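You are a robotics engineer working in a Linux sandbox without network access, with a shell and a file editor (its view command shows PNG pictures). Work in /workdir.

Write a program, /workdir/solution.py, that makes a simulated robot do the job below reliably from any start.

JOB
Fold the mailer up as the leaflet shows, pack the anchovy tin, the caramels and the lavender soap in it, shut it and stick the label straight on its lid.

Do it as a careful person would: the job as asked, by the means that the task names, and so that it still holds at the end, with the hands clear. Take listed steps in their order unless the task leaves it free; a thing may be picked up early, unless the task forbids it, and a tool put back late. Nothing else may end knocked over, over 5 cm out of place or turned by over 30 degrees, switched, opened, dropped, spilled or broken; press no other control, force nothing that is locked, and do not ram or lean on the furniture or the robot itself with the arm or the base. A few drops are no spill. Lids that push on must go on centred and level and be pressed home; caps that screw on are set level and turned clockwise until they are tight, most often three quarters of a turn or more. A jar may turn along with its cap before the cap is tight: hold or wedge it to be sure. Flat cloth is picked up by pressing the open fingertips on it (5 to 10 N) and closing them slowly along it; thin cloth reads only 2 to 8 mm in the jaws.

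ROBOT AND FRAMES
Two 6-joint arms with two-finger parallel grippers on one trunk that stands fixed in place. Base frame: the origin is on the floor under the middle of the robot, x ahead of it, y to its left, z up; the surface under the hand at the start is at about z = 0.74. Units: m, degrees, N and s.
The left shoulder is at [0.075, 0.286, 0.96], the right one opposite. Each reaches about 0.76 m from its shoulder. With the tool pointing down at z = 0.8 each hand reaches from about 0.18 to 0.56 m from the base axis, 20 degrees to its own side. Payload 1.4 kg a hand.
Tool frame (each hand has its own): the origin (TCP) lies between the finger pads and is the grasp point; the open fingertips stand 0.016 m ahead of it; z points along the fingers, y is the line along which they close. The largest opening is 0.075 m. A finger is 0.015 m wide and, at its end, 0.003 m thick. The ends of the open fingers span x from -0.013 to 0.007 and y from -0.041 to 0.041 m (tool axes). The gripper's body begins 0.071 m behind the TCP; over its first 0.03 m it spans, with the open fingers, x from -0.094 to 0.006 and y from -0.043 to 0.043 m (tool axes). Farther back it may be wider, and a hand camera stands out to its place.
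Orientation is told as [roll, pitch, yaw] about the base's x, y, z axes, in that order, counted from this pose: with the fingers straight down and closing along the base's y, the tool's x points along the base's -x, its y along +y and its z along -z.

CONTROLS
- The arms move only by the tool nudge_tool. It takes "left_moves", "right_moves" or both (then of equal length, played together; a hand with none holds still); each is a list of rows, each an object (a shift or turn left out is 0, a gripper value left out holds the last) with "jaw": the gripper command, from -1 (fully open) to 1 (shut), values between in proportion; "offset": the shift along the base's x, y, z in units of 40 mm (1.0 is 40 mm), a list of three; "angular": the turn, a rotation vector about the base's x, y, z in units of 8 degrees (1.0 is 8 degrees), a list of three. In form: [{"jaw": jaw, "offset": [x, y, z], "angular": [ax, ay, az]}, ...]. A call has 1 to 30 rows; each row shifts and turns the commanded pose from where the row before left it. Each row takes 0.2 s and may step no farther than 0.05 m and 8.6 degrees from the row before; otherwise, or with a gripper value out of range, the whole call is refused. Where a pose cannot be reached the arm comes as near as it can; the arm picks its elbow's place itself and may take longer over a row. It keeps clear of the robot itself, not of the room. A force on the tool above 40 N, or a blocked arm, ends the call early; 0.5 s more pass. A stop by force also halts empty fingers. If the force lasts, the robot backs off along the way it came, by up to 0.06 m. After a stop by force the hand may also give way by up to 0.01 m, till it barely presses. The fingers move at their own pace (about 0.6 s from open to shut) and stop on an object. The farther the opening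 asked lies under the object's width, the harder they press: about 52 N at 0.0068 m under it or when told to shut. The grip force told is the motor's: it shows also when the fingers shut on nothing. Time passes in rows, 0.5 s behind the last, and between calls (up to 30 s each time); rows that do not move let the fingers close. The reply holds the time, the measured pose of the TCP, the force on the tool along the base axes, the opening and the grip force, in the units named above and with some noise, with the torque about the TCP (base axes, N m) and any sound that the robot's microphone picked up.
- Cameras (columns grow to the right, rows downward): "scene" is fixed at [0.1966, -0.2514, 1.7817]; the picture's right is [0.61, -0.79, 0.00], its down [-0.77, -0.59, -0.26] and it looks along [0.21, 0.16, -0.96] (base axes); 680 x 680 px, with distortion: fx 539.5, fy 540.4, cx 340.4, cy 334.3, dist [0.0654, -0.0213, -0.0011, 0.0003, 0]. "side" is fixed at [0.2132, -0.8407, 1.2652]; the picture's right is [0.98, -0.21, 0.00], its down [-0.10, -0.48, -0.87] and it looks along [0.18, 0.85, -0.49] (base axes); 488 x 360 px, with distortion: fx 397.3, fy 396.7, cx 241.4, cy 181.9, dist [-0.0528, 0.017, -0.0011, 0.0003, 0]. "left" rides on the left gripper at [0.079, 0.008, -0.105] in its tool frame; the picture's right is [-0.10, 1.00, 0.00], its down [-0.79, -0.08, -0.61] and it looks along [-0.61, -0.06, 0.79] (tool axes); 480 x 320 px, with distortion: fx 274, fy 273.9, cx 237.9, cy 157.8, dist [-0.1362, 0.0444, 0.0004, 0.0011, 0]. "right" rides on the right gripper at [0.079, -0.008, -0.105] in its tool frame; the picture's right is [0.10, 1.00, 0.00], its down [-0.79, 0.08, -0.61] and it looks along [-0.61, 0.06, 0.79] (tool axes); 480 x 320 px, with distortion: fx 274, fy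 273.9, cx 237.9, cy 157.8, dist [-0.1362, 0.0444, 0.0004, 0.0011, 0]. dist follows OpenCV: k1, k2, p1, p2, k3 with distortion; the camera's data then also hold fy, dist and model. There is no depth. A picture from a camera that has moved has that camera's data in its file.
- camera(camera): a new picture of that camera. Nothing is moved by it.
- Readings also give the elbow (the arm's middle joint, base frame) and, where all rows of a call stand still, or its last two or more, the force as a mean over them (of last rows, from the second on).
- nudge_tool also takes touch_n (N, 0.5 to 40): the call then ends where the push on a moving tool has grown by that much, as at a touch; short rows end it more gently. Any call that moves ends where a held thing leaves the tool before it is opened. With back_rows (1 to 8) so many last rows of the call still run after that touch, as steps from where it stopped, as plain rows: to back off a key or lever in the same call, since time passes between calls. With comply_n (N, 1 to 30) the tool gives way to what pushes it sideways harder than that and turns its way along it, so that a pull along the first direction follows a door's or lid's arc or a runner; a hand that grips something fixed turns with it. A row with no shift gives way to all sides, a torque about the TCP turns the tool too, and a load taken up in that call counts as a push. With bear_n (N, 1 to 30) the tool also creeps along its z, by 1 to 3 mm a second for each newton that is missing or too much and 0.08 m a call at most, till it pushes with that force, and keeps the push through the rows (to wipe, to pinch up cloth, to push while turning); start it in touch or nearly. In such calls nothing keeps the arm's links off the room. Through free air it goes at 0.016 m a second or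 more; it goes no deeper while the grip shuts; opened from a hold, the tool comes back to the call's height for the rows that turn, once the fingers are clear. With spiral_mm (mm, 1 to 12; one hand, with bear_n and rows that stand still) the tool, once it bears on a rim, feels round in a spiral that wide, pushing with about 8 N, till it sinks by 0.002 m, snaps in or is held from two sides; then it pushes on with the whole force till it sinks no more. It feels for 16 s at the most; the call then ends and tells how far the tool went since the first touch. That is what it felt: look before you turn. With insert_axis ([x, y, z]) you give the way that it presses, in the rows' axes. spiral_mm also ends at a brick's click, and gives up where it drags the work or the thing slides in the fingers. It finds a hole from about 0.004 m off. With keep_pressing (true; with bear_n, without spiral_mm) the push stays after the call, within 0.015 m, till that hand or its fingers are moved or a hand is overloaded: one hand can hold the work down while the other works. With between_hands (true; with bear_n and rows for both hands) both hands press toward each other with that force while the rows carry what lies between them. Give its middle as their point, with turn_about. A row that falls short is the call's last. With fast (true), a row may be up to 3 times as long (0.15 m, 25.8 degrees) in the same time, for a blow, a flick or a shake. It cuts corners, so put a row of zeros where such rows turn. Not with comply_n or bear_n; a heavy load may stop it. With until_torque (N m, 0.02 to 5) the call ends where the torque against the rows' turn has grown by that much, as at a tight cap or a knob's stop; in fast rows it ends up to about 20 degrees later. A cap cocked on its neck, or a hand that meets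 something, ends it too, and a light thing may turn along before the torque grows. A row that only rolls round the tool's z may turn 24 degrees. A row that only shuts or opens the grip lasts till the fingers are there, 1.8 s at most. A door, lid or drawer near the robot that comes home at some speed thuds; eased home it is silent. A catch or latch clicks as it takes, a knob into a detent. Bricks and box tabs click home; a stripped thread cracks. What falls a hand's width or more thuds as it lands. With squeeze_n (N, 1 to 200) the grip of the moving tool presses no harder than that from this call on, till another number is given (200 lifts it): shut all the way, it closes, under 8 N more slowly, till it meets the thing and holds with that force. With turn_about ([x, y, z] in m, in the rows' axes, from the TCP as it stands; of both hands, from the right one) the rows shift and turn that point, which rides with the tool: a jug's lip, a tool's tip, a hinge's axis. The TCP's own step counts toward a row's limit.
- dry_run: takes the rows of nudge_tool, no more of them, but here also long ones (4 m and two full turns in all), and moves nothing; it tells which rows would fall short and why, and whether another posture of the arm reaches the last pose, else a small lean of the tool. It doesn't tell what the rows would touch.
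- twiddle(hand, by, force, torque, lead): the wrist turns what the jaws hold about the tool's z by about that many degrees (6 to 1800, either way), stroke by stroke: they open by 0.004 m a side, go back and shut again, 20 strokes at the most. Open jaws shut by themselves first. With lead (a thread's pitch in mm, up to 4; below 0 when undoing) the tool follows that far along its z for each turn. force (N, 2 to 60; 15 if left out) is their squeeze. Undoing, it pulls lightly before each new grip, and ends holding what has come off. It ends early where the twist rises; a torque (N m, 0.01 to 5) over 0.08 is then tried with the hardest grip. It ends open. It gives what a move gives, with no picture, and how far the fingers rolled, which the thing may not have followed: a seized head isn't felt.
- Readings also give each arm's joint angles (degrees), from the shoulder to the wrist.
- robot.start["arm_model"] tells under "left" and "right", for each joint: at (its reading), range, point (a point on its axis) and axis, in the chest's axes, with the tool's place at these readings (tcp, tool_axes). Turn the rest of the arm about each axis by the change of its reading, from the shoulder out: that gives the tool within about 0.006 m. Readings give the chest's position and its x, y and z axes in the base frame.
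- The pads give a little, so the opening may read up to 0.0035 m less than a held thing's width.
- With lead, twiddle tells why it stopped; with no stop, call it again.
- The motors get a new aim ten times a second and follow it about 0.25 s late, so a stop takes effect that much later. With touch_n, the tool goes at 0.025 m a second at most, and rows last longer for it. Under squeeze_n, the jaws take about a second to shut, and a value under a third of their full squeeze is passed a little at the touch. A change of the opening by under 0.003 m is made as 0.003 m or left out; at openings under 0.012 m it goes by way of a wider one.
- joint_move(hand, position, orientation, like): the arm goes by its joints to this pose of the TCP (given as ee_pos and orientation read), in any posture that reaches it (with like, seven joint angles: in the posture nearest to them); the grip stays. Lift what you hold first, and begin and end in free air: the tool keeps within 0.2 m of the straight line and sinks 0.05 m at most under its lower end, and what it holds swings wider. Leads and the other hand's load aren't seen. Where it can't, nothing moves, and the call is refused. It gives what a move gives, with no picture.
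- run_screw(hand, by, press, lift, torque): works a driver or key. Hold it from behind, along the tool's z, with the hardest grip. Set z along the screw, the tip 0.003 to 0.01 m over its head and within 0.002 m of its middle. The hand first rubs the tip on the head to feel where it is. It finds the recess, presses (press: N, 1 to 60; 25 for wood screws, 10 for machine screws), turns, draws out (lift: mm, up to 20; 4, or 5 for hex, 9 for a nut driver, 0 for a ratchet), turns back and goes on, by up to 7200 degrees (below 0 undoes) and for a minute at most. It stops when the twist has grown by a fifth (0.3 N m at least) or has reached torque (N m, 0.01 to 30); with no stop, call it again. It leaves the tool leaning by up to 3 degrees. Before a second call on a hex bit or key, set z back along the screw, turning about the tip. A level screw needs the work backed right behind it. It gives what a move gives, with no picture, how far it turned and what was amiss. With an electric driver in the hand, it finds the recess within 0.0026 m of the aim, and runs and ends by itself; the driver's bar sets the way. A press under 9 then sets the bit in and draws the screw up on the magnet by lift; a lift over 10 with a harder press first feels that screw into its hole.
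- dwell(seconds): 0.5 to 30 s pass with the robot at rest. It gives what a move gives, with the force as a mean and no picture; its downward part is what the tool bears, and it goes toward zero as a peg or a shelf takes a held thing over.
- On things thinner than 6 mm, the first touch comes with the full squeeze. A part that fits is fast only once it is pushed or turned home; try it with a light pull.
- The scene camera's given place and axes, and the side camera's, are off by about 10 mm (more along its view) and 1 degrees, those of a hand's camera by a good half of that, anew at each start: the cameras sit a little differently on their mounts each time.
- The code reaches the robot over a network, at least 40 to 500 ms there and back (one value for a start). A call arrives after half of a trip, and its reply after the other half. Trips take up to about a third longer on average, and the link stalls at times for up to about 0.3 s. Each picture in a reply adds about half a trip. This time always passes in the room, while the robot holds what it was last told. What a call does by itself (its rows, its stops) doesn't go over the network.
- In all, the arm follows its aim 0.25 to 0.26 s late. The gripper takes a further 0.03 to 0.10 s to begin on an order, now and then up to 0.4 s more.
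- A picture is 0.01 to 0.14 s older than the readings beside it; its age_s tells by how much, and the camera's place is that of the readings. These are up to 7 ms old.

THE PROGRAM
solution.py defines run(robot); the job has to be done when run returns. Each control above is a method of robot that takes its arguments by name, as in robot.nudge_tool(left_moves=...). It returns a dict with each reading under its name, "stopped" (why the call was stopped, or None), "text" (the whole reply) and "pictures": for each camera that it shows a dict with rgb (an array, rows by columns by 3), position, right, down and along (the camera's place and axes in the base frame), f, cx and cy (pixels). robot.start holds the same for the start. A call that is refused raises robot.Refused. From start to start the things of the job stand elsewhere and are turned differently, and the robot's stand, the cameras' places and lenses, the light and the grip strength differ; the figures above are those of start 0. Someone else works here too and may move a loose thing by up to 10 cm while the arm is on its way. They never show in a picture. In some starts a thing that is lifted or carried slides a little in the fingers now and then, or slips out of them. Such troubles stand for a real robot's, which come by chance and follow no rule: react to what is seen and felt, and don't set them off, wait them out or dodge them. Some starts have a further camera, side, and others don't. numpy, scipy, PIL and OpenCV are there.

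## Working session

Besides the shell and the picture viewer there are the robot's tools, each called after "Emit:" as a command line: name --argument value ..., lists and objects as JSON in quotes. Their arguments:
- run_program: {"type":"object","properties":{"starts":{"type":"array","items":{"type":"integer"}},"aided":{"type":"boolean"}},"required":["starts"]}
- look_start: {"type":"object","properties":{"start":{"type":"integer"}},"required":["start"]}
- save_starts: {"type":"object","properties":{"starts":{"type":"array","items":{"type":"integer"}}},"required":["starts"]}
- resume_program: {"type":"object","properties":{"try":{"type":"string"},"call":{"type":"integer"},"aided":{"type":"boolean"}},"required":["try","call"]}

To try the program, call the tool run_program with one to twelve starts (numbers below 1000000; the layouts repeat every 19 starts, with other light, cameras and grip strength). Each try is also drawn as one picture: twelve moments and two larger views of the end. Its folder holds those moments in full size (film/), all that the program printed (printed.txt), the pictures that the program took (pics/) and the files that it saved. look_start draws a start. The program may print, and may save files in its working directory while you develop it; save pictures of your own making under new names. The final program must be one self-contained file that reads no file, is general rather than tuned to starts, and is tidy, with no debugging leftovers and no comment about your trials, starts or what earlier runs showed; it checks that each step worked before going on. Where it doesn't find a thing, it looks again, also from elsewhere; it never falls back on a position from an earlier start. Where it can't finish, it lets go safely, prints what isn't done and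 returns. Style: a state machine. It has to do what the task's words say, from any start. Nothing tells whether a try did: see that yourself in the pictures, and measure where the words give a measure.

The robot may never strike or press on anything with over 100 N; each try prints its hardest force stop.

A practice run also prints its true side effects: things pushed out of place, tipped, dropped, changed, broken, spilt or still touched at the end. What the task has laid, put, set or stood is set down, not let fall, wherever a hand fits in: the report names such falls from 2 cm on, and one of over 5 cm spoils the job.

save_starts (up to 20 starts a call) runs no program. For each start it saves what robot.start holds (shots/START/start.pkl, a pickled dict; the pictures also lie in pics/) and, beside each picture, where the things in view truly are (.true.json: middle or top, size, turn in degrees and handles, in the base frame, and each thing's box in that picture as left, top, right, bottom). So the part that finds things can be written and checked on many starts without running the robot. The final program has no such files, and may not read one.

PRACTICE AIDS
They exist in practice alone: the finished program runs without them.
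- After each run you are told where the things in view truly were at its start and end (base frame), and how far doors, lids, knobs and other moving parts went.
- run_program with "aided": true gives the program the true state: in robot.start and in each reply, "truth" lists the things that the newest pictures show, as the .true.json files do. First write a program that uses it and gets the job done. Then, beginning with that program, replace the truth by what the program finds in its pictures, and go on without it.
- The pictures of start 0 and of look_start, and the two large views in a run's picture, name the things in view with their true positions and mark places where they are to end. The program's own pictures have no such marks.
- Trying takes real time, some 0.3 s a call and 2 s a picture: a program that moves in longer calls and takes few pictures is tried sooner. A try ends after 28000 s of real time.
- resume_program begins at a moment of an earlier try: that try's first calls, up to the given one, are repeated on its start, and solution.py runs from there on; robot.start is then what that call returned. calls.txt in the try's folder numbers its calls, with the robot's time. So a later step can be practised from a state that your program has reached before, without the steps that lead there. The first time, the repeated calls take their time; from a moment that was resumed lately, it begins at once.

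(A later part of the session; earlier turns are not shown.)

```bash
cd /workdir; cat src/b_mailer.py src/c_room.py
```

```text
# ---------------------------------------------------------------- the things
# The mailer's own frame: origin under the middle of the floor panel, x toward the lid, y to the left, z up.

CARD = 0.0028
UP = np.array([0.0, 0.0, 1.0])


def mirrored(half):
    return half + [(x, -y) for x, y in half[::-1]]


def cut_blank():
    """Each panel as (parent, point on its crease, direction away from the crease, outline on the flat blank)."""
    notch = [(-120.8 + 11 * np.cos(a), 11 * np.sin(a)) for a in np.radians([22, 56, 90])]
    tuck = [(236.8, 81.5), (274, 81.5), (286, 77), (292.8, 62)]
    ear = [(61, 95), (61, 148), (103.5, 148), (117.8, 122.5), (119, 95)]
    wing = [(124, 87.5), (128, 100), (136.8, 112), (173.5, 140), (210.5, 140), (229.5, 87.5)]
    panels = {
        "floor": (None, (0, 0), (1, 0), mirrored([(-59, 98.3), (59, 98.3)])),
        "front": ("floor", (-59, 0), (-1, 0), mirrored(notch + [(-120.8, 95), (-59, 95)])),
        "back": ("floor", (59, 0), (1, 0), mirrored([(59, 95), (122.2, 95)])),
        "lid": ("back", (122.2, 0), (1, 0), mirrored([(122.2, 87.5), (236.8, 87.5)])),
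        "tuck": ("lid", (236.8, 0), (1, 0), mirrored(tuck)),
    }
    for hand, s in SIDE.items():
        sided = {
            "front ear": ("front", 95, [(-x, y) for x, y in ear]),
            "back ear": ("back", 95, ear),
            "wing": ("lid", 87.5, wing),
            "outer": ("floor", 98.3, [(-59.8, 98.3), (-59.8, 161.3), (59.8, 161.3), (59.8, 98.3)]),
            "top": (hand + " outer", 161.3, [(-56, 161.3), (-56, 168.2), (56, 168.2), (56, 161.3)]),
            "inner": (hand + " top", 168.2, [(-56, 168.2), (-53, 227), (53, 227), (56, 168.2)]),
        }
        for name, (parent, crease, outline) in sided.items():
            panels[f"{hand} {name}"] = (parent, (0, s * crease), (0, s), [(x, s * y) for x, y in outline])
    return {name: (parent, np.r_[np.array(point) / 1000, CARD / 2], np.r_[out, 0.0], np.array(outline) / 1000)
            for name, (parent, point, out, outline) in panels.items()}


PANELS = cut_blank()


def folded(angles):
    """For each panel, the pose that takes points of the flat blank to their folded place."""
    poses = {None: np.eye(4)}
    for name, (parent, point, out, _) in PANELS.items():
        R = turn(np.array([out[1], -out[0], 0]) * np.radians(angles.get(name, 0.0)))
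        poses[name] = poses[parent] @ frame(point - R @ point, R)
    return poses


def hinges(panel):
    """The creases between a panel and the floor."""
    return [] if panel == "floor" else [panel] + hinges(PANELS[panel][0])


def rectangle(length, width):
    return np.array([(1, 1), (-1, 1), (-1, -1), (1, -1)]) * [length / 2, width / 2]


CREASES = [name for name in PANELS if name != "floor"]
GOODS = {
    "anchovy tin": {"size": (0.092, 0.048, 0.018), "hand": "left", "bed": 0.054, "lean": 10},
    "caramels": {"size": (0.085, 0.042, 0.018), "hand": "left", "bed": -0.057, "lean": -10},
    "lavender soap": {"size": (0.062, 0.040, 0.018), "hand": "right", "bed": -0.003, "lean": 0},
}
LABEL = rectangle(0.092, 0.091)  # in the feeder's frame, whose x points from the label's free end into the feeder
FEEDER, FEEDER_TOP = rectangle(0.118, 0.12) + [0.036, 0], 0.075
LEAFLET = frame(R=ry(-59))  # the sheet, in the frame of the middle of its lower edge


# ---------------------------------------------------------------- keeping clear

def arm_balls():
    """Balls that cover an arm: link, place, radius and which way the ball goes with the jaws."""
    balls = [(0, x, 0, 0.007, 0.05, 0) for x in (-0.2, -0.165, -0.125, -0.085, -0.045)]
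    balls += [(0, -0.25, 0, -0.044, 0.066, 0), (1, -0.036, 0, 0.027, 0.047, 0), (1, 0.07, 0, -0.067, 0.031, 0),
              (1, 0.103, 0, -0.069, 0.025, 0), (1, 0.045, 0, -0.03, 0.035, 0), (1, 0.03, 0, -0.04, 0.03, 0), (1, 0.04, 0, -0.074, 0.033, 0),
              (2, 0, 0, -0.03, 0.03, 0), (3, -0.044, 0, -0.14, 0.031, 0), (3, -0.044, 0, -0.11, 0.031, 0),
              (3, 0.088, 0, -0.115, 0.025, 0), (3, 0.04, 0, -0.125, 0.012, 0)]
    pairs = [(1, 0, 0.012, 0, 0.033, 0), (3, -0.1, 0.034, -0.099, 0.013, 0), (3, -0.085, 0.035, -0.105, 0.016, 0),
             (3, -0.044, 0.04, -0.1, 0.014, 0)]
    pairs += [(3, x, y, -0.086, 0.015, 0) for x in (-0.08, -0.056, -0.032, -0.009) for y in (0.01, 0.029)]
    for z, thick in ((-0.06, 0.024), (-0.045, 0.017), (-0.03, 0.011), (-0.018, 0.008), (-0.008, 0.006), (0.002, 0.0045), (0.01, 0.0035)):
        r = max(thick / 2, 0.003)
        back = np.interp(z, [-0.058, -0.03, 0.016], [-0.094, -0.047, -0.005]) + 1.3 * r
        count = int((0.007 - back) / max(1.5 * r, 0.008)) + 2
        pairs += [(3, x, thick - r, z, r, 1) for x in np.linspace(0.007 - r, min(back, 0.007 - r), count)]
    return np.array(balls + pairs + [(k, x, -y, z, r, -j) for k, x, y, z, r, j in pairs])


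BALLS = arm_balls()
RADII = BALLS[:, 4]


def balls_at(arm, q, opening, balls=BALLS):
    """The middles of an arm's balls; q and the opening may be stacks."""
    T, points, axes = arm.chain(q)
    pitch, top, roll = axes[..., 3, :], SIDE[arm.name] * axes[..., 4, :], -SIDE[arm.name] * axes[..., 5, :]
    fore = unit(points[..., 3, :] - points[..., 2, :])
    fore = fore * np.cos(0.24) + np.cross(pitch, fore) * np.sin(0.24)
    links = [np.stack([fore, pitch, np.cross(fore, pitch), points[..., 3, :]], -2),
             np.stack([top, pitch, np.cross(top, pitch), points[..., 3, :]], -2),
             np.stack([top, np.cross(roll, top), roll, points[..., 5, :]], -2), np.swapaxes(T[..., :3, :], -1, -2)]
    local = np.c_[balls[:, 1:4], np.ones(len(balls))]
    middles = np.empty(q.shape[:-1] + (len(balls), 3))
    for k, link in enumerate(links):
        middles[..., balls[:, 0] == k, :] = local[balls[:, 0] == k] @ link
    return middles + balls[:, 5:6] * (np.asarray(opening)[..., None] / 2 * T[..., :3, 1])[..., None, :]


class Slab:
    """A convex outline with a thickness, standing on the x-y plane of a pose."""

    def __init__(self, pose, outline, thickness):
        outline = cv2.convexHull(np.float32(outline))[:, 0].astype(float)
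        sides = unit(np.roll(outline, -1, 0) - outline)
        normals = np.c_[sides[:, 1], -sides[:, 0]]
        normals = np.vstack([normals, unit(normals + np.roll(normals, 1, 0))])
        planes = np.c_[normals, 0 * normals[:, 0], -(normals * np.vstack([outline, outline])).sum(1)]
        self.planes = np.vstack([[0, 0, 1, -thickness / 2], planes]) @ inverse(pose)
        self.half = thickness / 2

    def distance(self, points):
        """How far points lie outside the slab; below zero inside it."""
        off = self.planes[:, :3] @ points.reshape(-1, 3).T + self.planes[:, 3:]
        beside, above = off[1:].max(0), abs(off[0]) - self.half
        outside = np.hypot(np.maximum(beside, 0), np.maximum(above, 0))
        return (outside + np.minimum(np.maximum(beside, above), 0)).reshape(points.shape[:-1])


def off_robot(points):
    """How far points lie from the robot's trunk and shoulders."""
    x, y, z = np.moveaxis(points, -1, 0)
    ahead, above = x - 0.16, abs(z - 0.8275) - 0.0375
    trunk = np.hypot(np.maximum(ahead, 0), np.maximum(above, 0)) + np.minimum(np.maximum(ahead, above), 0)
    return np.minimum(trunk, np.sqrt((x - 0.065) ** 2 + (abs(y) - 0.3) ** 2 + np.maximum(z - 0.96, 0) ** 2) - 0.055)


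def between(balls, radii, others, other_radii):
    """The least room between two sets of balls, or stacks of sets."""
    squares = (balls ** 2).sum(-1)[..., None] + (others ** 2).sum(-1)[..., None, :] - 2 * balls @ np.swapaxes(others, -1, -2)
    return (np.sqrt(np.maximum(squares, 0)) - radii[:, None] - other_radii).min((-1, -2))


class Router:
    """Finds ways for one arm between slabs, the table, the robot and the other arm."""

    def __init__(self, hands, hand, slabs, opening, load=None):
        self.arm, self.slabs, self.opening, self.load = hands[hand], slabs, opening, load
        other = hands[OTHER[hand]]
        self.other = balls_at(other, other.posture(other.goal), other.opening)

    def room(self, poses):
        """The least room (m) that is left at each pose."""
        poses = np.asarray(poses)
        q = self.arm.posture(poses)
        balls, radii = balls_at(self.arm, q, self.opening), RADII
        rooms = [self.arm.slack(q), (off_robot(balls) - radii).min(-1) - 0.008,
                 between(balls, radii, self.other, radii) - 0.008,
                 (balls[..., 2] - radii + np.where(BALLS[:, 5] == 0, -0.004, 0.03)).min(-1) - TABLE]
        if self.load is not None:
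            balls, radii = np.concatenate([balls, place(poses, self.load)], -2), np.r_[radii, [0.009] * len(self.load)]
        return np.min(rooms + [(slab.distance(balls) - radii).min(-1) for slab in self.slabs], 0)

    def route(self, goal, margin=0.02):
        """Poses that lead to the goal."""
        start, s = self.arm.goal, SIDE[self.arm.name]
        first, last = self.room([start, goal])
        if last < -0.01:
            raise Trouble(f"the {self.arm.name} hand has no room at {np.round(goal[:3, 3], 3)}")
        ends = np.array([np.r_[place(T, TIP), attitude(T[:3, :3])] for T in (start, goal)])
        home = np.array([0.3, s * 0.28, TABLE + 0.14, 0, 12, 0])
        ways = [[], [np.r_[home[:3], ends[1, 3:]]], [np.r_[home[:3], ends[0, 3:]]], [home], list(ends + [0, 0, 0.05, 0, 0, 0])]
        chance = np.random.default_rng(0)
        for k in range(200):
            count = 1 if k < 70 else 2
            middles = [ends[0] + (ends[1] - ends[0]) * (j + chance.uniform(0.1, 0.9)) / count for j in range(count)]
            ways.append([m + [-0.02, s * 0.04, 0.04, 0, 5, 0] + chance.normal(0, [0.05, 0.08, 0.04, 30, 12, 12]) for m in middles])
        best, most = None, -0.025
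        for way in ways:
            poses = [tip_at(v[:3], aim(*v[3:])) for v in way] + [goal]
            path = np.array([T for A, B in zip([start] + poses, poses) for T in line(A, B, 0.022, 8.0)])
            due = np.minimum(margin, np.minimum(*[room - 0.003 + 0.15 * length(place(path, TIP) - end[:3])
                                                  for room, end in zip((first, last), ends)]))
            spare = (self.room(path) - due).min()
            if spare > most and self.arm.slack(self.arm.posture(path)).min() > min(first, last, 0.002) - 0.002:
                best, most = poses, spare
            if most >= -0.001:
                break
        if best is None:
            raise Trouble(f"the {self.arm.name} hand finds no way to {np.round(goal[:3, 3], 3)}")
        return best
```

```bash
cd /workdir; cat src/c_sight.py
```

```text
# ---------------------------------------------------------------- seeing

class Part:
    """A convex piece of a thing, with marks along its edges at which pictures are measured."""

    def __init__(self, thing, name, outline, thickness, pose=np.eye(4), creases=()):
        self.thing, self.name, self.thickness, self.pose = thing, name, thickness, pose
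        outline = outline[cv2.convexHull(outline.astype(np.float32), returnPoints=False)[:, 0]]
        sides = np.roll(outline, -1, 0) - outline
        outward = unit(np.c_[sides[:, 1], -sides[:, 0], 0 * sides[:, 0]])
        cut = [thing == "mailer" and not any(abs((a + side / 2 - p[:2]) @ out[:2]) < 1e-4 for p, out in creases)
               for a, side in zip(outline, sides)]
        planes = np.r_[[[0, 0, -1, 0], [0, 0, 1, -thickness]], np.c_[outward, -(outward[:, :2] * outline).sum(1)]]
        self.planes, self.cut = np.resize(planes, (10, 4)), np.resize([False, False] + cut, 10)
        self.corners = np.r_[np.c_[outline, [0] * len(outline)], np.c_[outline, [thickness] * len(outline)]]
        marks = [(*(a + unit(side) * along), 0, *out, is_cut) for a, side, out, is_cut in zip(outline, sides, outward, cut)
                 for along in np.linspace(0.005, length(side) - 0.005, int(length(side) / 0.008))]
        self.marks = np.array([m for m in marks if not (name == "lid" and m[0] > 0.205 or name == "front" and abs(m[1]) < 0.014)])


def make_parts():
    parts = [Part("mailer", name, outline, CARD, creases=[p[1:3] for n, p in PANELS.items() if p[0] and name in (n, p[0])])
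             for name, (_, _, _, outline) in PANELS.items()]
    parts += [Part(name, name, rectangle(*good["size"][:2]), good["size"][2]) for name, good in GOODS.items()]
    parts += [Part("feeder", "block", FEEDER, FEEDER_TOP - 0.002), Part("feeder", "label", LABEL, 0.0002, frame(FEEDER_TOP * UP))]
    parts += [Part("label", "label", LABEL, 0.0002)]
    return parts + [Part("leaflet", "drawing", rectangle(0.046, 0.064) + [up, y], 0.0002, LEAFLET)
                    for up in (0.066, 0.195) for y in np.linspace(-0.157, 0.157, 5)]


PARTS = make_parts()
# For each thing: weights on red, green, blue and a constant that all give more than zero on it,
# weights that make it stand out from what is around it, and the least step that these make at its edge.
COLOURS = {
    "mailer": ([[-1.8, 0, 1, -0.06], [0, -1.22, 1, -0.03]], [-0.25, -0.75, 1], 0.13),
    "anchovy tin": ([[1, 0, -1.7, -0.1], [-0.62, 1, 0, 0]], [0.5, 0.5, -1], 0.2),
    "caramels": ([[1, -1.55, 0, -0.08], [1, 0, -1.4, 0]], [1, -1, 0], 0.2),
    "lavender soap": ([[0, -1.17, 1, -0.05], [1, -0.97, 0, 0]], [0.5, -1, 0.5], 0.1),
    "feeder": ([[-1, -1, -1, 2.1], [1.9, 0, -1, 0.05], [-1, 0, 0.98, 0]], [1, 0, 0], 0.25),
    "label": ([[1, 0, 0, -0.6]], [1, 0, 0], 0.25),
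    "leaflet": ([[-1.14, 0, 1, -0.02], [0, -1.04, 1, 0]], [-1, 0, 1], 0.1),
}
TEAL = [[-1.35, 1, 0, -0.03], [0, 1, -0.8, 0], [-1.35, 0, 1, 0]]
GRID = 0.003


def twist(point, axis):
    """Velocity at the origin and spin of a turn about an axis through a point."""
    return np.concatenate([np.cross(point, axis), axis], -1)


def cast(origin, rays, planes):
    """For each ray, the first part that it meets (-1 for none) and the plane of that part."""
    slope = (rays.astype(np.float32) @ planes[..., :3].reshape(-1, 3).T.astype(np.float32)).reshape(len(rays), -1, 10)
    way = -(planes @ np.r_[origin, 1]).astype(np.float32) / (slope + np.float32(1e-12))
    entries = np.where(slope < 0, way, -np.inf)
    entry = entries.max(-1)
    entry[(entry > np.where(slope < 0, np.inf, way).min(-1)) | (entry < 0)] = np.inf
    each, first = np.arange(len(rays)), entry.argmin(1)
    return np.where(np.isfinite(entry[each, first]), first, -1), entries[each, first].argmax(-1)


class View:
    """A picture in which the table has its true colour, with what the robot hides in it."""

    def __init__(self, camera, picture, hands):
        self.camera, self.size = camera, np.array(picture["rgb"].shape[1::-1])
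        self.focal, self.middle = np.array([picture["f"], picture["fy"]]), np.array([picture["cx"], picture["cy"]])
        self.dist = np.array(picture["dist"], float)
        axes = Rotation.from_matrix(np.transpose([picture[k] for k in ("right", "down", "along")])).as_matrix()
        self.told = frame(picture["position"], axes)
        if camera in HANDS:
            arm = hands[camera]
            self.joints, self.mount = (arm.q, arm.weight(arm.q), arm.play), inverse(arm.chain(arm.q)[0]) @ self.told
        rgb = picture["rgb"].astype(np.float32)
        table = self.sample(rgb, self.pixels(self.told, plane(0.3, 0.65, -0.55, 0.55, TABLE, 0.008))).reshape(-1, 3)
        table = table[(table.max(1) < 1.5 * table.min(1)) & (table.min(1) > 80)]
        table = np.percentile(table, 60, axis=0) if len(table) > 40 else np.array([190, 181, 167])
        self.rgb = rgb * np.float32([1.05, 1.0, 0.92] / table)
        self.hidden, self.shades = np.zeros(rgb.shape[:2], np.float32), {}

    def pixels(self, pose, points):
        local = (points - pose[:3, 3]) @ pose[:3, :3]
        x, y = np.moveaxis(local[..., :2] / np.maximum(local[..., 2:], 1e-3), -1, 0)
        k1, k2, p1, p2, k3 = self.dist
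        r2 = x * x + y * y
        swell = 1 + r2 * (k1 + r2 * (k2 + r2 * k3))
        bent = np.stack([x * swell + 2 * p1 * x * y + p2 * (r2 + 2 * x * x), y * swell + p1 * (r2 + 2 * y * y) + 2 * p2 * x * y], -1)
        return np.where((r2 < 2.8)[..., None] & (local[..., 2:] > 0.01), bent * self.focal + self.middle, -999.0)

    def rays(self, pose, pixels):
        flat = cv2.undistortPoints(((pixels - self.middle) / self.focal).reshape(-1, 1, 2), np.eye(3), self.dist)[:, 0]
        return np.c_[flat, np.ones(len(flat))] @ pose[:3, :3].T

    @staticmethod
    def sample(image, pixels, outside=0.0):
        return cv2.remap(image, pixels.astype(np.float32), None, cv2.INTER_LINEAR, borderValue=(outside,) * 3)

    def hide(self, pose, balls, radii):
        for ball, radius, pixel in zip(balls - pose[:3, 3], radii, self.pixels(pose, balls)):
            if pixel[0] > -900 and length(ball) > radius + 0.03:
                size = self.focal[0] * radius * length(ball) / (ball @ pose[:3, 2]) ** 2
                cv2.circle(self.hidden, (int(pixel[0]), int(pixel[1])), int(size + 3), 1.0, -1)

    def clear(self, pixels):
        return (self.sample(self.hidden, pixels[None], 1.0)[0] < 0.01) & ((pixels > 4) & (pixels < self.size - 5)).all(1)

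    def coloured(self, tests):
        tests = np.array(tests, np.float32)
        return (self.rgb @ tests[:, :3].T + tests[:, 3] > 0).all(-1).astype(np.float32)

    def edges(self, thing, pixels, across, thin, reach):
        """How far along its normal the nearest edge, or thin line, lies from each pixel; NaN if none is within reach."""
        _, weights, least = COLOURS[thing]
        if thing not in self.shades:
            self.shades[thing] = self.rgb @ np.float32(weights)
        steps = np.arange(-int(reach.max()) - 4, int(reach.max()) + 4.1, 0.5)
        lines, along = pixels[:, None] + steps[:, None] * across[:, None], across[:, None, ::-1] * [1, -1]
        shade = sum(self.sample(self.shades[thing], lines + k * along, np.nan) for k in (-1.3, 0, 1.3)) / 3

        def at(k):
            return shade[:, 6 + k:shade.shape[1] - 6 + k]

        thin, steps = thin[:, None], steps[7:-7]
        strength = np.where(thin, (at(-5) + at(5)) / 2 - at(0), at(-2) - at(2))
        real = np.where(thin, np.minimum(at(-6), at(6)) - at(0) > 0.6 * least,
                        (at(-5) - at(5) > least) & (at(5) < 0.6 * at(-5)) & (strength > 0.3 * (at(-5) - at(5))))
        before, peak, after = strength[:, :-2], strength[:, 1:-1], strength[:, 2:]
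        distance = np.where(real[:, 1:-1] & (peak >= before) & (peak > after), abs(steps), np.inf)
        best = np.arange(len(pixels)), distance.argmin(1)
        offset = steps[best[1]] + 0.25 * (before - after)[best] / np.minimum((before + after - 2 * peak)[best], -1e-6)
        found = distance[best] <= reach
        return np.where(found & self.clear(pixels + np.where(found, offset, 0)[:, None] * across), offset, np.nan)


def plane(near, far, right, left, height, step=GRID):
    """A grid of points on a level plane."""
    x, y = np.meshgrid(np.arange(near, far, step), np.arange(right, left, step), indexing="ij")
    return np.stack([x, y, np.full(x.shape, height)], -1)


def spans(sizes):
    ends = np.cumsum(list(sizes.values()))
    return {name: slice(end - size, end) for (name, size), end in zip(sizes.items(), ends)}


# What is estimated: the errors of arms and cameras and the places of things, which last from look to look;
# and for one look, the creases and what else is amiss in each picture (pose, and width of edges).
CAMERAS = ("scene", "side") + HANDS
STATE = spans({"left": 36, "right": 36, "scene": 6, "side": 6, **{name: 3 for name in COLOURS}, "creases": len(CREASES),
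               **{camera + " picture": 7 for camera in CAMERAS}})
LASTING, WHOLE = STATE["creases"].start, STATE["right picture"].stop
PICTURE_DOUBT = {camera: [0.0003] * 3 + [0.003 if camera in HANDS else 0.0001] * 3 + [0.3] for camera in CAMERAS}


class Sight:
    """Keeps track of where the things are, and of the errors of arms and cameras, by fitting edges to pictures."""

    def __init__(self, hands):
        self.hands = hands
        self.cameras = [c for c in CAMERAS if c in hands.robot.start["pictures"]]
        self.state = np.zeros(WHOLE)
        sizes = np.r_[ERROR_SIZES, ERROR_SIZES, ([0.012] * 3 + [0.014] * 3) * 2, [0.01] * 3 * len(COLOURS)]
        self.doubt = np.diag(sizes ** 2)
        self.heights = {}  # of the things that are known and lie still
        self.root = "floor"  # the panel that lies on the table

    def pose(self, thing, state=None):
        x, y, yaw = (self.state if state is None else state)[STATE[thing]]
        return frame([x, y, self.heights[thing]], turn(yaw * UP))

    def suppose(self, thing, pose, shift=0.0, swing=0.0):
        """Take a thing to have gone to a pose, give or take a shift and a swing in degrees."""
        span = STATE[thing]
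        self.state[span], self.heights[thing] = (pose[0, 3], pose[1, 3], np.radians(heading(pose))), pose[2, 3]
        self.doubt[span, span] += np.diag([shift, shift, np.radians(swing)]) ** 2

    def spread(self, thing):
        return np.sqrt(np.trace(self.doubt[STATE[thing], STATE[thing]][:2, :2]))

    def view(self, camera, picture=None):
        view = View(camera, picture or self.hands.picture(camera), self.hands)
        pose = self.camera(view, self.state)[0]
        view.hide(pose, np.c_[[0.11] * 21, np.linspace(-0.5, 0.5, 21), [0.83] * 21], [0.055] * 21)
        for hand, arm in self.hands.arms.items():
            q = arm.q + arm.joint_errors(arm.errors, arm.q, arm.weight(arm.q), arm.play)
            points = arm.chain(q)[1]
            balls = np.vstack([balls_at(arm, q, arm.opening), np.linspace(points[1], points[2], 5)])
            view.hide(pose, place(arm.foot(arm.errors), balls), np.r_[RADII, [0.05] * 5] + (0.002 if hand == camera else 0.005))
        return view

    def camera(self, view, state):
        """A camera's pose, and the twist that each number of the state gives it."""
        twists, span, own = np.zeros((WHOLE, 6)), STATE[view.camera], STATE[view.camera + " picture"]
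        errors = state[span]
        if view.camera in HANDS:
            arm, (q, weight, play) = self.hands[view.camera], view.joints
            pose = arm.true_pose(errors, *view.joints) @ view.mount @ frame(errors[30:33], turn(errors[33:]))
            joints = twist(*arm.chain(q + arm.joint_errors(errors, *view.joints))[1:])
            twists[span][:30] = np.vstack([joints * np.reshape(k, (-1, 1)) for k in (1, q - arm.middle, weight, play)] + [np.eye(6)])
        else:
            pose = view.told @ frame(errors[:3], turn(errors[3:]))
        pose = pose @ frame(state[own][:3], turn(state[own][3:6]))
        twists[span][-6:] = twists[own][:6] = np.vstack([np.c_[pose[:3, :3].T, np.zeros((3, 3))], twist(pose[:3, 3], pose[:3, :3].T)])
        return pose, twists

    def parts(self, state):
        """The parts that lie still, their poses, and the twist that each number of the state gives them."""
        parts = [part for part in PARTS if part.thing in self.heights and part.thing != "leaflet"]
        things = {name: self.pose(name, state) for name in self.heights}
        panels = folded(dict(zip(CREASES, np.degrees(state[STATE["creases"]]))))
        base = things.get("mailer", np.eye(4)) @ inverse(panels[self.root])
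        poses = np.array([base @ panels[p.name] if p.thing == "mailer" else things[p.thing] @ p.pose for p in parts])
        creases = np.array([twist(place(base @ panels[c], PANELS[c][1]), (base @ panels[c])[:3, :3] @ np.cross(PANELS[c][2], UP))
                            for c in CREASES])
        twists = np.zeros((len(parts), WHOLE, 6))
        for part, own in zip(parts, twists):
            own[STATE[part.thing]] = np.eye(6)[0], np.eye(6)[1], twist(things[part.thing][:3, 3], UP)
            if part.thing == "mailer":
                own[STATE["creases"]] = creases * [[(c in hinges(part.name)) - (c in hinges(self.root))] for c in CREASES]
        return parts, poses, twists

    def marks(self, view, state, placed, wanted):
        """The marks of the wanted parts that a picture should show as an edge of their colour, or as a thin line in it."""
        (parts, poses, twists), (camera, camera_twists) = placed, self.camera(view, state)
        found = []
        for k, (part, pose) in enumerate(zip(parts, poses)):
            if wanted(part):
                eye, points, outward = place(inverse(pose), camera[:3, 3]), part.marks[:, :3], part.marks[:, 3:6]
                facing = ((eye - points) * outward).sum(1) > 0
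                near = ~facing if part.thing in GOODS else np.full(len(points), eye[2] > 0)
                found.append(np.c_[place(pose, points + np.outer(near, part.thickness * UP)),
                                   place(pose, points + np.outer(~near, part.thickness * UP)), outward @ pose[:3, :3].T,
                                   np.cross(outward, UP) @ pose[:3, :3].T, facing * part.marks[:, 6], [k] * len(points)])
        found = np.vstack(found)
        found = found[view.clear(view.pixels(camera, found[:, :3]))]
        if not len(found):
            return None
        points, behind, outward, along, cut, owner = *np.split(found[:, :12], 4, 1), found[:, 12] > 0, found[:, 13].astype(int)
        pixels = view.pixels(camera, points)
        slopes = np.stack([view.pixels(camera, points + step) - pixels for step in 1e-4 * np.eye(3)], 1) / 1e-4
        across = unit(np.einsum("ni,nij->nj", along, slopes))[:, ::-1] * [1, -1]
        pull = np.einsum("nij,nj->ni", slopes, across)
        way = np.sign((pull * outward).sum(1))[:, None]
        across, pull = across * way, pull * way
        width = cut * (pull * (behind - points)).sum(1)
        probes = np.c_[np.tile([-2.5, -0.8, 1.0, 3.0], (len(points), 1)), width / 2, width + 2.5]
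        planes = np.array([part.planes @ inverse(pose) for part, pose in zip(parts, poses)])
        met, face = cast(camera[:3, 3], view.rays(camera, pixels[:, None] + probes[..., None] * across[:, None]), planes)
        met, face = met.reshape(probes.shape), face.reshape(probes.shape)
        kinds = np.array([p.thing + " block" * (p.name == "block") for p in parts] + [""])
        tinted = (kinds[met] == kinds[owner, None]) & ~np.array([p.cut for p in parts])[met, face]
        inside = tinted[:, 0] & tinted[:, 1] & (met[:, 1] == owner)
        thin = inside & (width > 0.7) & (width < 4) & (met[:, 4] == owner) & tinted[:, 5]
        seen = thin | inside & ~tinted[:, 2] & ~tinted[:, 3]
        seen &= (kinds[owner] != "feeder") | (kinds[met[:, 3]] == "feeder block")
        points, pixels = np.where(thin[:, None], (points + behind) / 2, points), pixels + (thin * width / 2)[:, None] * across
        wrench = np.c_[pull, np.cross(points, pull)][seen]
        rows = np.einsum("nkj,nj->nk", twists[owner[seen]], wrench) - wrench @ camera_twists.T
        rows[:, STATE[view.camera + " picture"].stop - 1] = ~thin[seen]
        return {"view": view, "pixels": pixels[seen], "across": across[seen], "thin": thin[seen], "rows": rows,
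                "state": state.copy(), "thing": kinds[owner[seen]], "part": np.array([p.name for p in parts])[owner[seen]],
                "noise": np.hypot(0.25, length(pull[seen]) * np.where(kinds[owner[seen]] == "mailer", 0.0004, 0.0008))}

    def misses(self, marks, state, reach):
        """How far from its place at this state each mark is seen."""
        bias = STATE[marks["view"].camera + " picture"].stop - 1
        shift = marks["rows"] @ (state - marks["state"]) + marks["rows"][:, bias] * marks["state"][bias]
        pixels, misses = marks["pixels"] + shift[:, None] * marks["across"], np.empty(len(shift))
        for thing in set(marks["thing"]):
            own = marks["thing"] == thing
            misses[own] = marks["view"].edges(thing, pixels[own], marks["across"][own], marks["thin"][own], reach[own])
        return misses

    def all_marks(self, views, state, wanted):
        placed = self.parts(state)
        return [m for m in (self.marks(view, state, placed, wanted) for view in views) if m and len(m["rows"])]

    def fit(self, views, things, slack):
        """Fit the state to pictures; slack holds how many degrees each crease may be off.

        Gives the state, its covariance, and for each mark its camera, thing, part and whether the picture agrees.
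        """
        first = self.state.copy()
        first[STATE["creases"].stop:] = 0
        prior = np.diag(np.concatenate([np.zeros(LASTING), np.radians(slack)] + [PICTURE_DOUBT[c] for c in CAMERAS]) ** 2)
        prior[:LASTING, :LASTING] = self.doubt
        root, state, doubt = np.linalg.cholesky(prior), first, prior
        for k in range(9):
            if k in (0, 2, 4, 6):
                marks = self.all_marks(views, state, lambda part: part.thing in things and part.name != "block")
                if not marks:
                    return first, prior, []
                rows, noise = (np.concatenate([m[key] for m in marks]) for key in ("rows", "noise"))
                scaled = rows @ root
                widest = length(scaled)
            spread = np.maximum(np.sqrt(((rows @ doubt) * rows).sum(1)), widest * 0.55 ** k * (k < 7))
            reach = np.split(np.minimum(2.5 * spread + 2.5, 45), np.cumsum([len(m["rows"]) for m in marks])[:-1])
            misses = np.concatenate([self.misses(m, state, r) for m, r in zip(marks, reach)])
            seen, misses = np.isfinite(misses), np.nan_to_num(misses)
            target = misses + rows @ (state - first)
            for scale in (1.0, 0.5, 0.25):
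                size = np.hypot(noise, 0.7 * scale * spread * (k < 7))
                weights = seen / (1 + (misses / (2 * size)) ** 2) ** 2 / (5 * size ** 2)
                inner = np.linalg.inv(np.eye(WHOLE) + (scaled.T * weights) @ scaled)
                state = first + root @ inner @ (scaled.T @ (weights * target))
                misses = target - rows @ (state - first)
            doubt = root @ inner @ root.T
        agreed = seen & (abs(misses) < 0.6 + 2.5 * noise)
        labels = [(m["view"].camera, thing, part) for m in marks for thing, part in zip(m["thing"], m["part"])]
        return state, doubt, [(*label, ok) for label, ok in zip(labels, agreed)]

    def accept(self, state, doubt):
        self.state, self.doubt = state, doubt[:LASTING, :LASTING].copy()
        for hand, arm in self.hands.arms.items():
            arm.recalibrate(state[STATE[hand]].copy())

    def scan(self, views, creases, angles):
        """For each of these angles, how well the pictures agree with the creases being folded so far."""
        scores, spots = [], [STATE["creases"].start + CREASES.index(c) for c in creases]
        for angle in angles:
            state, score = self.state.copy(), 0.0
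            state[spots], state[STATE["creases"].stop:] = np.radians(angle), 0
            for marks in self.all_marks(views, state, lambda part: part.thing == "mailer" and creases[0] in hinges(part.name)):
                swing = abs(marks["rows"][:, spots].sum(1)) * np.radians(angles[1] - angles[0])
                score += np.where(np.isfinite(self.misses(marks, state, 1.5 + 2 * marks["noise"] + swing / 2)), 1, -0.6).sum()
            scores.append(score)
        return np.array(scores)

    def from_above(self, view, tests, grid):
        """A picture laid on a grid: above zero where it has a colour, below where it hasn't, zero where it can't be seen."""
        signs = (2 * view.coloured(tests) - 0.6) * (1 - view.hidden)
        return view.sample(signs, view.pixels(self.camera(view, self.state)[0], grid))

    def outline(self, view, thing, pose, height):
        """A thing at a pose as a camera would lay it on a level plane: 1 on its colour, -1 round it, else 0."""
        eye, panels = self.camera(view, self.state)[0][:3, 3], folded(dict(zip(CREASES, np.degrees(self.state[STATE["creases"]]))))
        shapes = []
        for part in PARTS:
            if part.thing == thing:
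                corners = place(pose @ (panels[part.name] if thing == "mailer" else part.pose), part.corners)
                laid = eye + (corners - eye) * ((eye[2] - height) / np.maximum(eye[2] - corners[:, 2:], 0.4 * (eye[2] - height)))
                shapes.append((np.round((laid - pose[:3, 3])[:, 1::-1] / GRID * 16).astype(np.int32), part.name != "label"))
        half = max(abs(shape).max() for shape, _ in shapes) // 16 + 6
        inside, ring = np.zeros((2, 2 * half + 1, 2 * half + 1), np.uint8)
        for shape, own in shapes:
            cv2.fillConvexPoly(inside, cv2.convexHull(shape + 16 * half), int(own), shift=4)
            cv2.fillConvexPoly(ring, cv2.convexHull(shape + 16 * half), 1, shift=4)
        return 2.0 * np.float32(inside) - cv2.dilate(ring, np.ones((9, 9), np.uint8)), half

    def find(self, views, thing, area, yaws, height=TABLE):
        """Search an area (near, far, right, left) for a thing. Gives its likeliest pose, and how well it matches."""
        level = height + {"mailer": CARD, "feeder": FEEDER_TOP, "leaflet": 0.0}.get(thing, 0.014)
        border, best = 0.45 if thing in ("mailer", "leaflet") else 0.18, (None, 0.0)
        maps = [self.from_above(view, COLOURS[thing][0], plane(*(np.array(area) + [-border, border] * 2), level)) for view in views]
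        margin, middle = round(border / GRID), (np.mean(area[:2]), np.mean(area[2:]))
        for _ in range(2):
            best = (best[0], 0.0)
            for yaw in yaws:
                scores = 0
                for view, signs in zip(views, maps):
                    shape, half = self.outline(view, thing, frame([*middle, height], rz(yaw)), level)
                    shape = np.where(shape > 0, 0.5 / (shape > 0).sum(), shape * 0.5 / (shape < 0).sum()).astype(np.float32)
                    match = cv2.filter2D(signs, -1, shape, borderType=cv2.BORDER_CONSTANT)
                    scores = scores + np.maximum(match[margin:-margin, margin:-margin], 0) ** 2
                x, y = np.unravel_index(scores.argmax(), scores.shape)
                if np.sqrt(scores[x, y]) > best[1]:
                    best = frame([area[0] + x * GRID, area[2] + y * GRID, height], rz(yaw)), np.sqrt(scores[x, y])
            if best[0] is None:
                break
            middle, yaws = best[0][:2, 3], heading(best[0]) + np.linspace(-1, 1, 9) * (yaws[1] - yaws[0])
        return best

    def table_edges(self, view):
        """The near and side edges of the table that show by their teal border, each as a normal into the table and its offset."""
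        edges = []
        for facing, area in ((0, (0.1, 0.42, -0.6, 0.6)), (90, (0.15, 0.85, -0.9, -0.35)), (-90, (0.15, 0.85, 0.4, 0.95))):
            grid = plane(*area, TABLE)
            teal = grid[self.from_above(view, TEAL, grid) > 0.7]
            normals = [rz(facing + a)[:, 0] for a in np.arange(-12, 12.1, 0.5)]
            counts = np.array([np.convolve(np.histogram(teal @ n, 600, (-300 * GRID, 300 * GRID))[0], np.ones(6), "valid") for n in normals])
            k, first = np.unravel_index(counts.argmax(), counts.shape)
            if counts.max() > 220:
                edges.append((normals[k], (first - 301) * GRID))
        return edges

    def find_fingertips(self, hand, views):
        """The open fingers are what stays dark in all of a hand's pictures; their tips tell how its camera is mounted."""
        view, span, zoom = views[0], slice(STATE[hand].stop - 6, STATE[hand].stop), 4
        bright = cv2.GaussianBlur(np.max([v.rgb.max(-1) for v in views], 0), (0, 0), 0.7)
        for tip in np.array([[0.0065, -0.039, 0.016], [0.0065, 0.039, 0.016]]):
            def pixel(errors):
                return view.pixels(view.mount @ frame(errors[:3], turn(errors[3:])), tip)

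            expected = pixel(self.state[span])
            left, top = np.int32(expected - 36)
            window = cv2.resize(bright[top:top + 100, left:left + 72], None, fx=zoom, fy=zoom)
            dark = window < (np.percentile(window[-20 * zoom:], 15) + np.median(window[:30 * zoom])) / 2
            _, blobs, sizes, _ = cv2.connectedComponentsWithStats(dark.astype(np.uint8))
            down, right = np.nonzero(blobs == 1 + sizes[1:, 4].argmax())
            seen = np.array([right[down < down.min() + 3 * zoom].mean() + 0.5, down.min()]) / zoom - 0.5 + [left, top]
            rows = np.zeros((2, LASTING))
            rows[:, span] = np.transpose([pixel(self.state[span] + step) - expected for step in 1e-5 * np.eye(6)]) / 1e-5
            gain = self.doubt @ rows.T @ np.linalg.inv(rows @ self.doubt @ rows.T + 0.7 ** 2 * np.eye(2))
            if down.min() > zoom:
                self.accept(self.state + np.pad(gain @ (seen - expected), (0, WHOLE - LASTING)), self.doubt - gain @ rows @ self.doubt)
```

```bash
cd /workdir; cat src/d_base.py
```

```text
# ---------------------------------------------------------------- looking and getting about

AHEAD, LEFT = np.array([1.0, 0.0, 0.0]), np.array([0.0, 1.0, 0.0])
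SPINE = np.array([0.007, 0.0, 0.016])  # the end of the fingers' straight edge
AREAS = {"mailer": (0.18, 0.62, -0.3, 0.38), "feeder": (0.25, 0.8, -0.65, 0.2), "leaflet": (0.5, 0.95, -0.4, 0.5),
         **{name: (0.15, 0.8, -0.62, 0.68) for name in GOODS}}
YAWS = {"mailer": np.arange(0, 360, 6), "feeder": np.arange(-70, 71, 10), "leaflet": np.arange(-32, 33, 4),
        **{name: np.arange(0, 180, 15) for name in GOODS}}


class Moved(Trouble):
    """A thing is no longer where the hand set out for."""


def jaws_at(opening):
    return 1 - 2 * opening / 0.075


def sided(hand, yaw, ahead, leftward):
    """Tool axes as given for work on the left side, mirrored for the right."""
    return aim(SIDE[hand] * yaw, ahead, SIDE[hand] * leftward)


def agreement(marks, thing):
    """How many marks of a thing the pictures should show, and the share of them that they do."""
    agreed = [ok for _, owner, _, ok in marks if owner == thing]
    return len(agreed), sum(agreed) / max(len(agreed), 1)


class Worker:
    """Looks at the things and moves the hands among them. Poses called local are in the mailer's frame."""

    def __init__(self, hands):
        self.hands, self.sight = hands, Sight(hands)
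        self.angles = dict.fromkeys(CREASES, 0.0)
        self.loads, self.edges, self.views = {}, [], []

    @property
    def box(self):
        return self.sight.pose("mailer")

    def expect(self, condition, otherwise):
        if not condition:
            raise Trouble(otherwise)

    def trace(self, text, hand=None, tip=TIP):
        pass

    # ------------------------------------------------------------ looking

    def take_views(self, cameras=None):
        """New pictures; a hand that presses on something is bent, and takes none."""
        self.views = [self.sight.view(c) for c in cameras or self.sight.cameras if c not in HANDS or length(self.hands[c].push) < 5]

    def tell_creases(self):
        self.sight.state[STATE["creases"]] = np.radians([self.angles[c] for c in CREASES])

    def fit(self, things, slack):
        """Fit to the newest pictures; slack holds the creases that are in more doubt than usual."""
        self.tell_creases()
        return self.sight.fit(self.views, things, [slack.get(c, 2.0 if self.angles[c] else 0.7) for c in CREASES])

    def search(self, thing, reach=0.14):
        """Search the newest pictures for a thing: round its last place, or all over if it has none."""
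        area, yaws, height = AREAS.get(thing), YAWS.get(thing), self.sight.heights.get(thing, TABLE)
        if thing in self.sight.heights:
            x, y = self.sight.pose(thing)[:2, 3]
            area = (x - reach, x + reach, y - reach, y + reach)
            yaws = heading(self.sight.pose(thing)) + np.arange(-60, 61, 6) if thing == "mailer" else yaws
        self.tell_creases()
        pose, match = self.sight.find(self.views, thing, area, yaws, height)
        self.trace(f"search {thing} {match:.2f}")
        return pose if match > (0.2 if thing == "leaflet" else 0.45) else None

    def locate(self, thing, stirred=0.0, slack={}):
        """Measure a thing in the newest pictures, where it may have shifted by so much. Tells whether it was seen."""
        sight, tries = self.sight, []
        for searching in (False, True):
            kept = sight.state.copy(), sight.doubt.copy(), dict(sight.heights)
            pose = self.search(thing) if searching else sight.pose(thing) if thing in sight.heights else None
            if pose is not None:
                shift = 0.012 if searching else stirred
                sight.suppose(thing, pose, shift, shift * (300 if thing == "mailer" else 700))
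                state, doubt, marks = self.fit([thing], slack)
                count, share = agreement(marks, thing)
                self.trace(f"locate {thing} {count} {share:.2f}")
                if count >= 8:
                    tries.append((share - 0.1 * searching, pose, state, doubt))
            sight.state, sight.doubt, sight.heights = kept
            if tries and tries[-1][0] > 0.72:
                break
        share, pose, state, doubt = max(tries, key=lambda t: t[0], default=(0,) * 4)
        if share < 0.45:
            return False
        sight.heights[thing] = pose[2, 3]
        sight.accept(state, doubt)
        if thing == "mailer":
            for crease, angle in zip(CREASES, np.degrees(state[STATE["creases"]])):
                if self.angles[crease] or crease in slack:
                    self.angles[crease] = angle
        return True

    def look(self, stirred=0.003, slack={}, cameras=None):
        """Look at the mailer. Tells whether it was seen."""
        self.take_views(cameras)
        return self.locate("mailer", stirred, slack)

    def measure(self, creases, low, high):
        """Find in the newest pictures how far some creases, which bend alike, are folded."""
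        self.tell_creases()
        angles = np.arange(low, high + 1.0, 4.0 / len(creases))
        scores = self.sight.scan(self.views, creases, angles) - 0.04 * abs(angles - self.angles[creases[0]])
        self.trace(f"scan {creases[0]} {angles[scores.argmax()]:.0f} {scores.max():.0f}")
        if scores.max() > 3:
            self.angles.update(dict.fromkeys(creases, angles[scores.argmax()] + 1e-3))

    def check(self, ranges, stirred=0.003):
        """Look at the mailer after work on some creases; ranges tells for each group how far it may be folded now."""
        self.take_views()
        seen = self.locate("mailer", stirred, {crease: 6.0 for group in ranges for crease in group})
        for group, (low, high) in ranges.items():
            self.measure(group, low, high)
        return self.locate("mailer", 0.001 if seen else stirred, {crease: 2.5 for group in ranges for crease in group})

    # ------------------------------------------------------------ getting about

    def solid(self, thing):
        """A slab that covers a thing other than the mailer."""
        pose = self.sight.pose(thing)
        if thing == "feeder":
            return Slab(pose, np.vstack([FEEDER, LABEL]), FEEDER_TOP + 0.002)
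        if thing == "leaflet":
            return Slab(pose @ LEAFLET @ frame(-0.05 * UP), rectangle(0.3, 0.425) + [0.148, 0], 0.05)
        return Slab(pose, rectangle(*GOODS[thing]["size"][:2]), GOODS[thing]["size"][2])

    def solids(self, *but):
        return [self.solid(thing) for thing in self.sight.heights if thing not in ("mailer", "label") + but]

    def panels(self):
        """The local pose of each panel."""
        poses = folded(self.angles)
        return {name: inverse(poses[self.sight.root]) @ poses[name] for name in PANELS}

    def outline(self):
        """Local points along the edges of the panels."""
        panels = self.panels()
        return np.vstack([place(panels[p.name], np.vstack([p.corners, p.marks[1::3, :3]])) for p in PARTS if p.thing == "mailer"])

    def router(self, hand, jaw=None, but=()):
        opening = self.hands[hand].opening if jaw is None else 0.075 * (1 - jaw) / 2
        raised = [Slab(self.box @ T, PANELS[name][3], CARD) for name, T in self.panels().items() if abs(T[2, 2] - 1) + abs(T[2, 3]) > 0.003]
        return Router(self.hands, hand, raised + self.solids(*but), opening, self.loads.get(hand))

    def rise(self, hand, height):
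        goal = self.hands[hand].goal
        if place(goal, TIP)[2] < TABLE + height - 0.002:
            self.hands.go(hand, shifted(goal, UP * (TABLE + height - place(goal, TIP)[2])))

    def travel(self, hand, pose, height, jaw=None):
        """To a pose, by way of a height over the table."""
        self.rise(hand, min(height, 0.1))
        self.hands.anchor(hand)
        router, fall = self.router(hand, jaw), max(0.0, TABLE + height - place(pose, TIP)[2])
        ways = [way * fall * share for share in (1, 0.5) for way in (UP, UP / 2 + pose[:3, 2] / min(2 * pose[2, 2], -1), pose[:3, 2] / min(pose[2, 2], -0.5))]
        above = max((shifted(pose, way) for way in ways), key=lambda T: min(0.012, router.room(line(pose, T, 0.02)).min()))
        stop = self.hands.go(hand, *router.route(above), pose, jaw=jaw, rest=1, free=True)
        self.expect(not stop, f"the {hand} hand met something on its way")

    def approach(self, hand, local, height, jaw=None):
        """Travel to a local pose, and make sure there that the mailer has stayed."""
        aimed = self.box @ local
        self.travel(hand, aimed, height, jaw)
        self.look(cameras=[c for c in self.sight.cameras if c != "side"])
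        miss = length((self.box @ local - aimed)[:3, 3])
        if miss > 0.012:
            raise Moved("the mailer has moved")
        if length(gap(self.box @ local, self.hands[hand].goal)[:3]) > 0.0015:
            self.go(hand, local, step=0.004, rest=1, free=True)

    def park(self, hand):
        """Wait beside the mailer, with the camera on it."""
        x, y = self.box[:2, 3]
        pose = tip_at([max(x - 0.07, 0.29), y + SIDE[hand] * 0.25, TABLE + 0.16], sided(hand, -25, 8, -14))
        if length(gap(pose, self.hands[hand].goal)) > 0.04:
            self.travel(hand, pose, 0.12)

    def go(self, hand, *poses, push=None, **options):
        """Straight lines through local poses, with a local push."""
        return self.hands.go(hand, *[self.box @ T for T in poses], push=None if push is None else self.box[:3, :3] @ push, **options)

    def follow(self, paths, jaws=None, pushes={}, **options):
        """Paths of local poses, with local pushes."""
        return self.hands.follow({h: [self.box @ T for T in path] for h, path in paths.items()}, jaws,
                                 pushes={h: np.asarray(p) @ self.box[:3, :3].T for h, p in pushes.items()}, **options)

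    def press(self, hand, push, rows=3):
        return self.hands.press(hand, self.box[:3, :3] @ push, rows)

    def take_along(self, hands, shifts):
        """Move a thing on which these hands press over the table, by a stack of ever greater shifts, and lift off it."""
        arms = {h: self.hands[h] for h in hands}
        paths = {h: shifts @ tip_at(place(arm.pose, arm.contact), arm.goal[:3, :3], arm.contact) for h, arm in arms.items()}
        drags = {h: 2 * unit(np.gradient(place(paths[h], arm.contact), axis=0) + 1e-9) for h, arm in arms.items()}
        self.hands.follow(paths, pushes={h: drags[h] - 4 * UP for h in arms}, rest=2)
        for _ in range(4):
            lags = [(place(arm.goal, arm.contact) - place(arm.pose, arm.contact)) * [1, 1, 0] for arm in arms.values()]
            self.trace(f"lags {np.array(lags)[:, :2].ravel() * 1e3}")
            if max(map(length, lags)) < 0.003:
                break
            for arm, lag in zip(arms.values(), lags):
                arm.push = 2 * lag / max(length(lag), 0.004) - 4 * UP
            self.hands.send({h: [arm.correct()] * 3 for h, arm in arms.items()})
        self.hands.follow({h: [arm.goal] * 2 for h, arm in arms.items()}, pushes=dict.fromkeys(arms, -3 * UP))
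        self.hands.follow({h: line(arm.goal, shifted(arm.goal, 0.025 * UP), 0.008) for h, arm in arms.items()})
        for arm in arms.values():
            arm.contact = TIP

    # ------------------------------------------------------------ the survey

    def stand_aside(self, hand, x=0.28, y=0.5):
        pose = tip_at([x, SIDE[hand] * y, TABLE + 0.23], sided(hand, 0, 0, 0))
        self.hands.anchor(hand)
        self.hands.go(hand, *Router(self.hands, hand, self.solids(), 0.075).route(pose), jaw=OPEN, rest=1, free=True)

    def calibrate(self, hand):
        """Look at the blank from many sides, which tells the errors of the arm and of its camera."""
        views, mount = [], self.sight.view(hand).mount
        for swing in ((0, 0, 0), (-40, 22, 5), (-95, 8, -12), (-55, -6, -38), (0, 25, -20), (35, 8, -48), (85, 0, -35), (50, -10, -15)):
            R, router = sided(hand, *swing), self.router(hand, OPEN)
            ray = R @ unit([-0.42, 0, 1])
            target = place(self.box, [0.05, 0, 0])
            poses = [tip_at(target + shift - far * ray, R, mount[:3, 3]) for far in (0.3, 0.35)
                     for shift in np.array([(x, SIDE[hand] * y, 0) for y in (0, 0.06, 0.12) for x in (0, -0.05, 0.05, -0.1)])]
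            poses = [T for T, room in zip(poses, router.room(poses)) if room > 0.025 and place(T, TIP)[2] > TABLE + 0.115]
            if poses:
                self.hands.go(hand, *router.route(poses[0]), rest=1, free=True)
                self.look(cameras=[hand], stirred=0.0001)
                views += self.views
        self.expect(len(views) > 3, f"the {hand} hand can't look at the blank")
        self.sight.find_fingertips(hand, views)

    def seek(self, things):
        """Find things, from one place after another till all are found."""
        for x, y in ((0.28, 0.5), (0.25, 0.36), (0.36, 0.58), (0.38, 0.24)):
            for hand in sorted(HANDS, key=lambda h: -SIDE[h] * self.hands[h].tip[1]):
                self.stand_aside(hand, x, y)
            self.take_views()
            self.edges = max(self.edges, self.sight.table_edges(self.views[0]), key=len)
            if "leaflet" in things and self.search("leaflet") is not None:
                self.sight.suppose("leaflet", self.search("leaflet"))
            things = [t for t in things if not (t in self.sight.heights if t == "leaflet" else self.locate(t, 0.004))]
            if not things:
                return
        self.expect(things == ["leaflet"], f"not found: {', '.join(things)}")

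    def survey(self):
        self.hands.limber()
        self.seek(["mailer"])
        for hand in HANDS:
            self.calibrate(hand)
            self.stand_aside(hand)
        self.seek(["mailer", "feeder", "leaflet", *GOODS])
```

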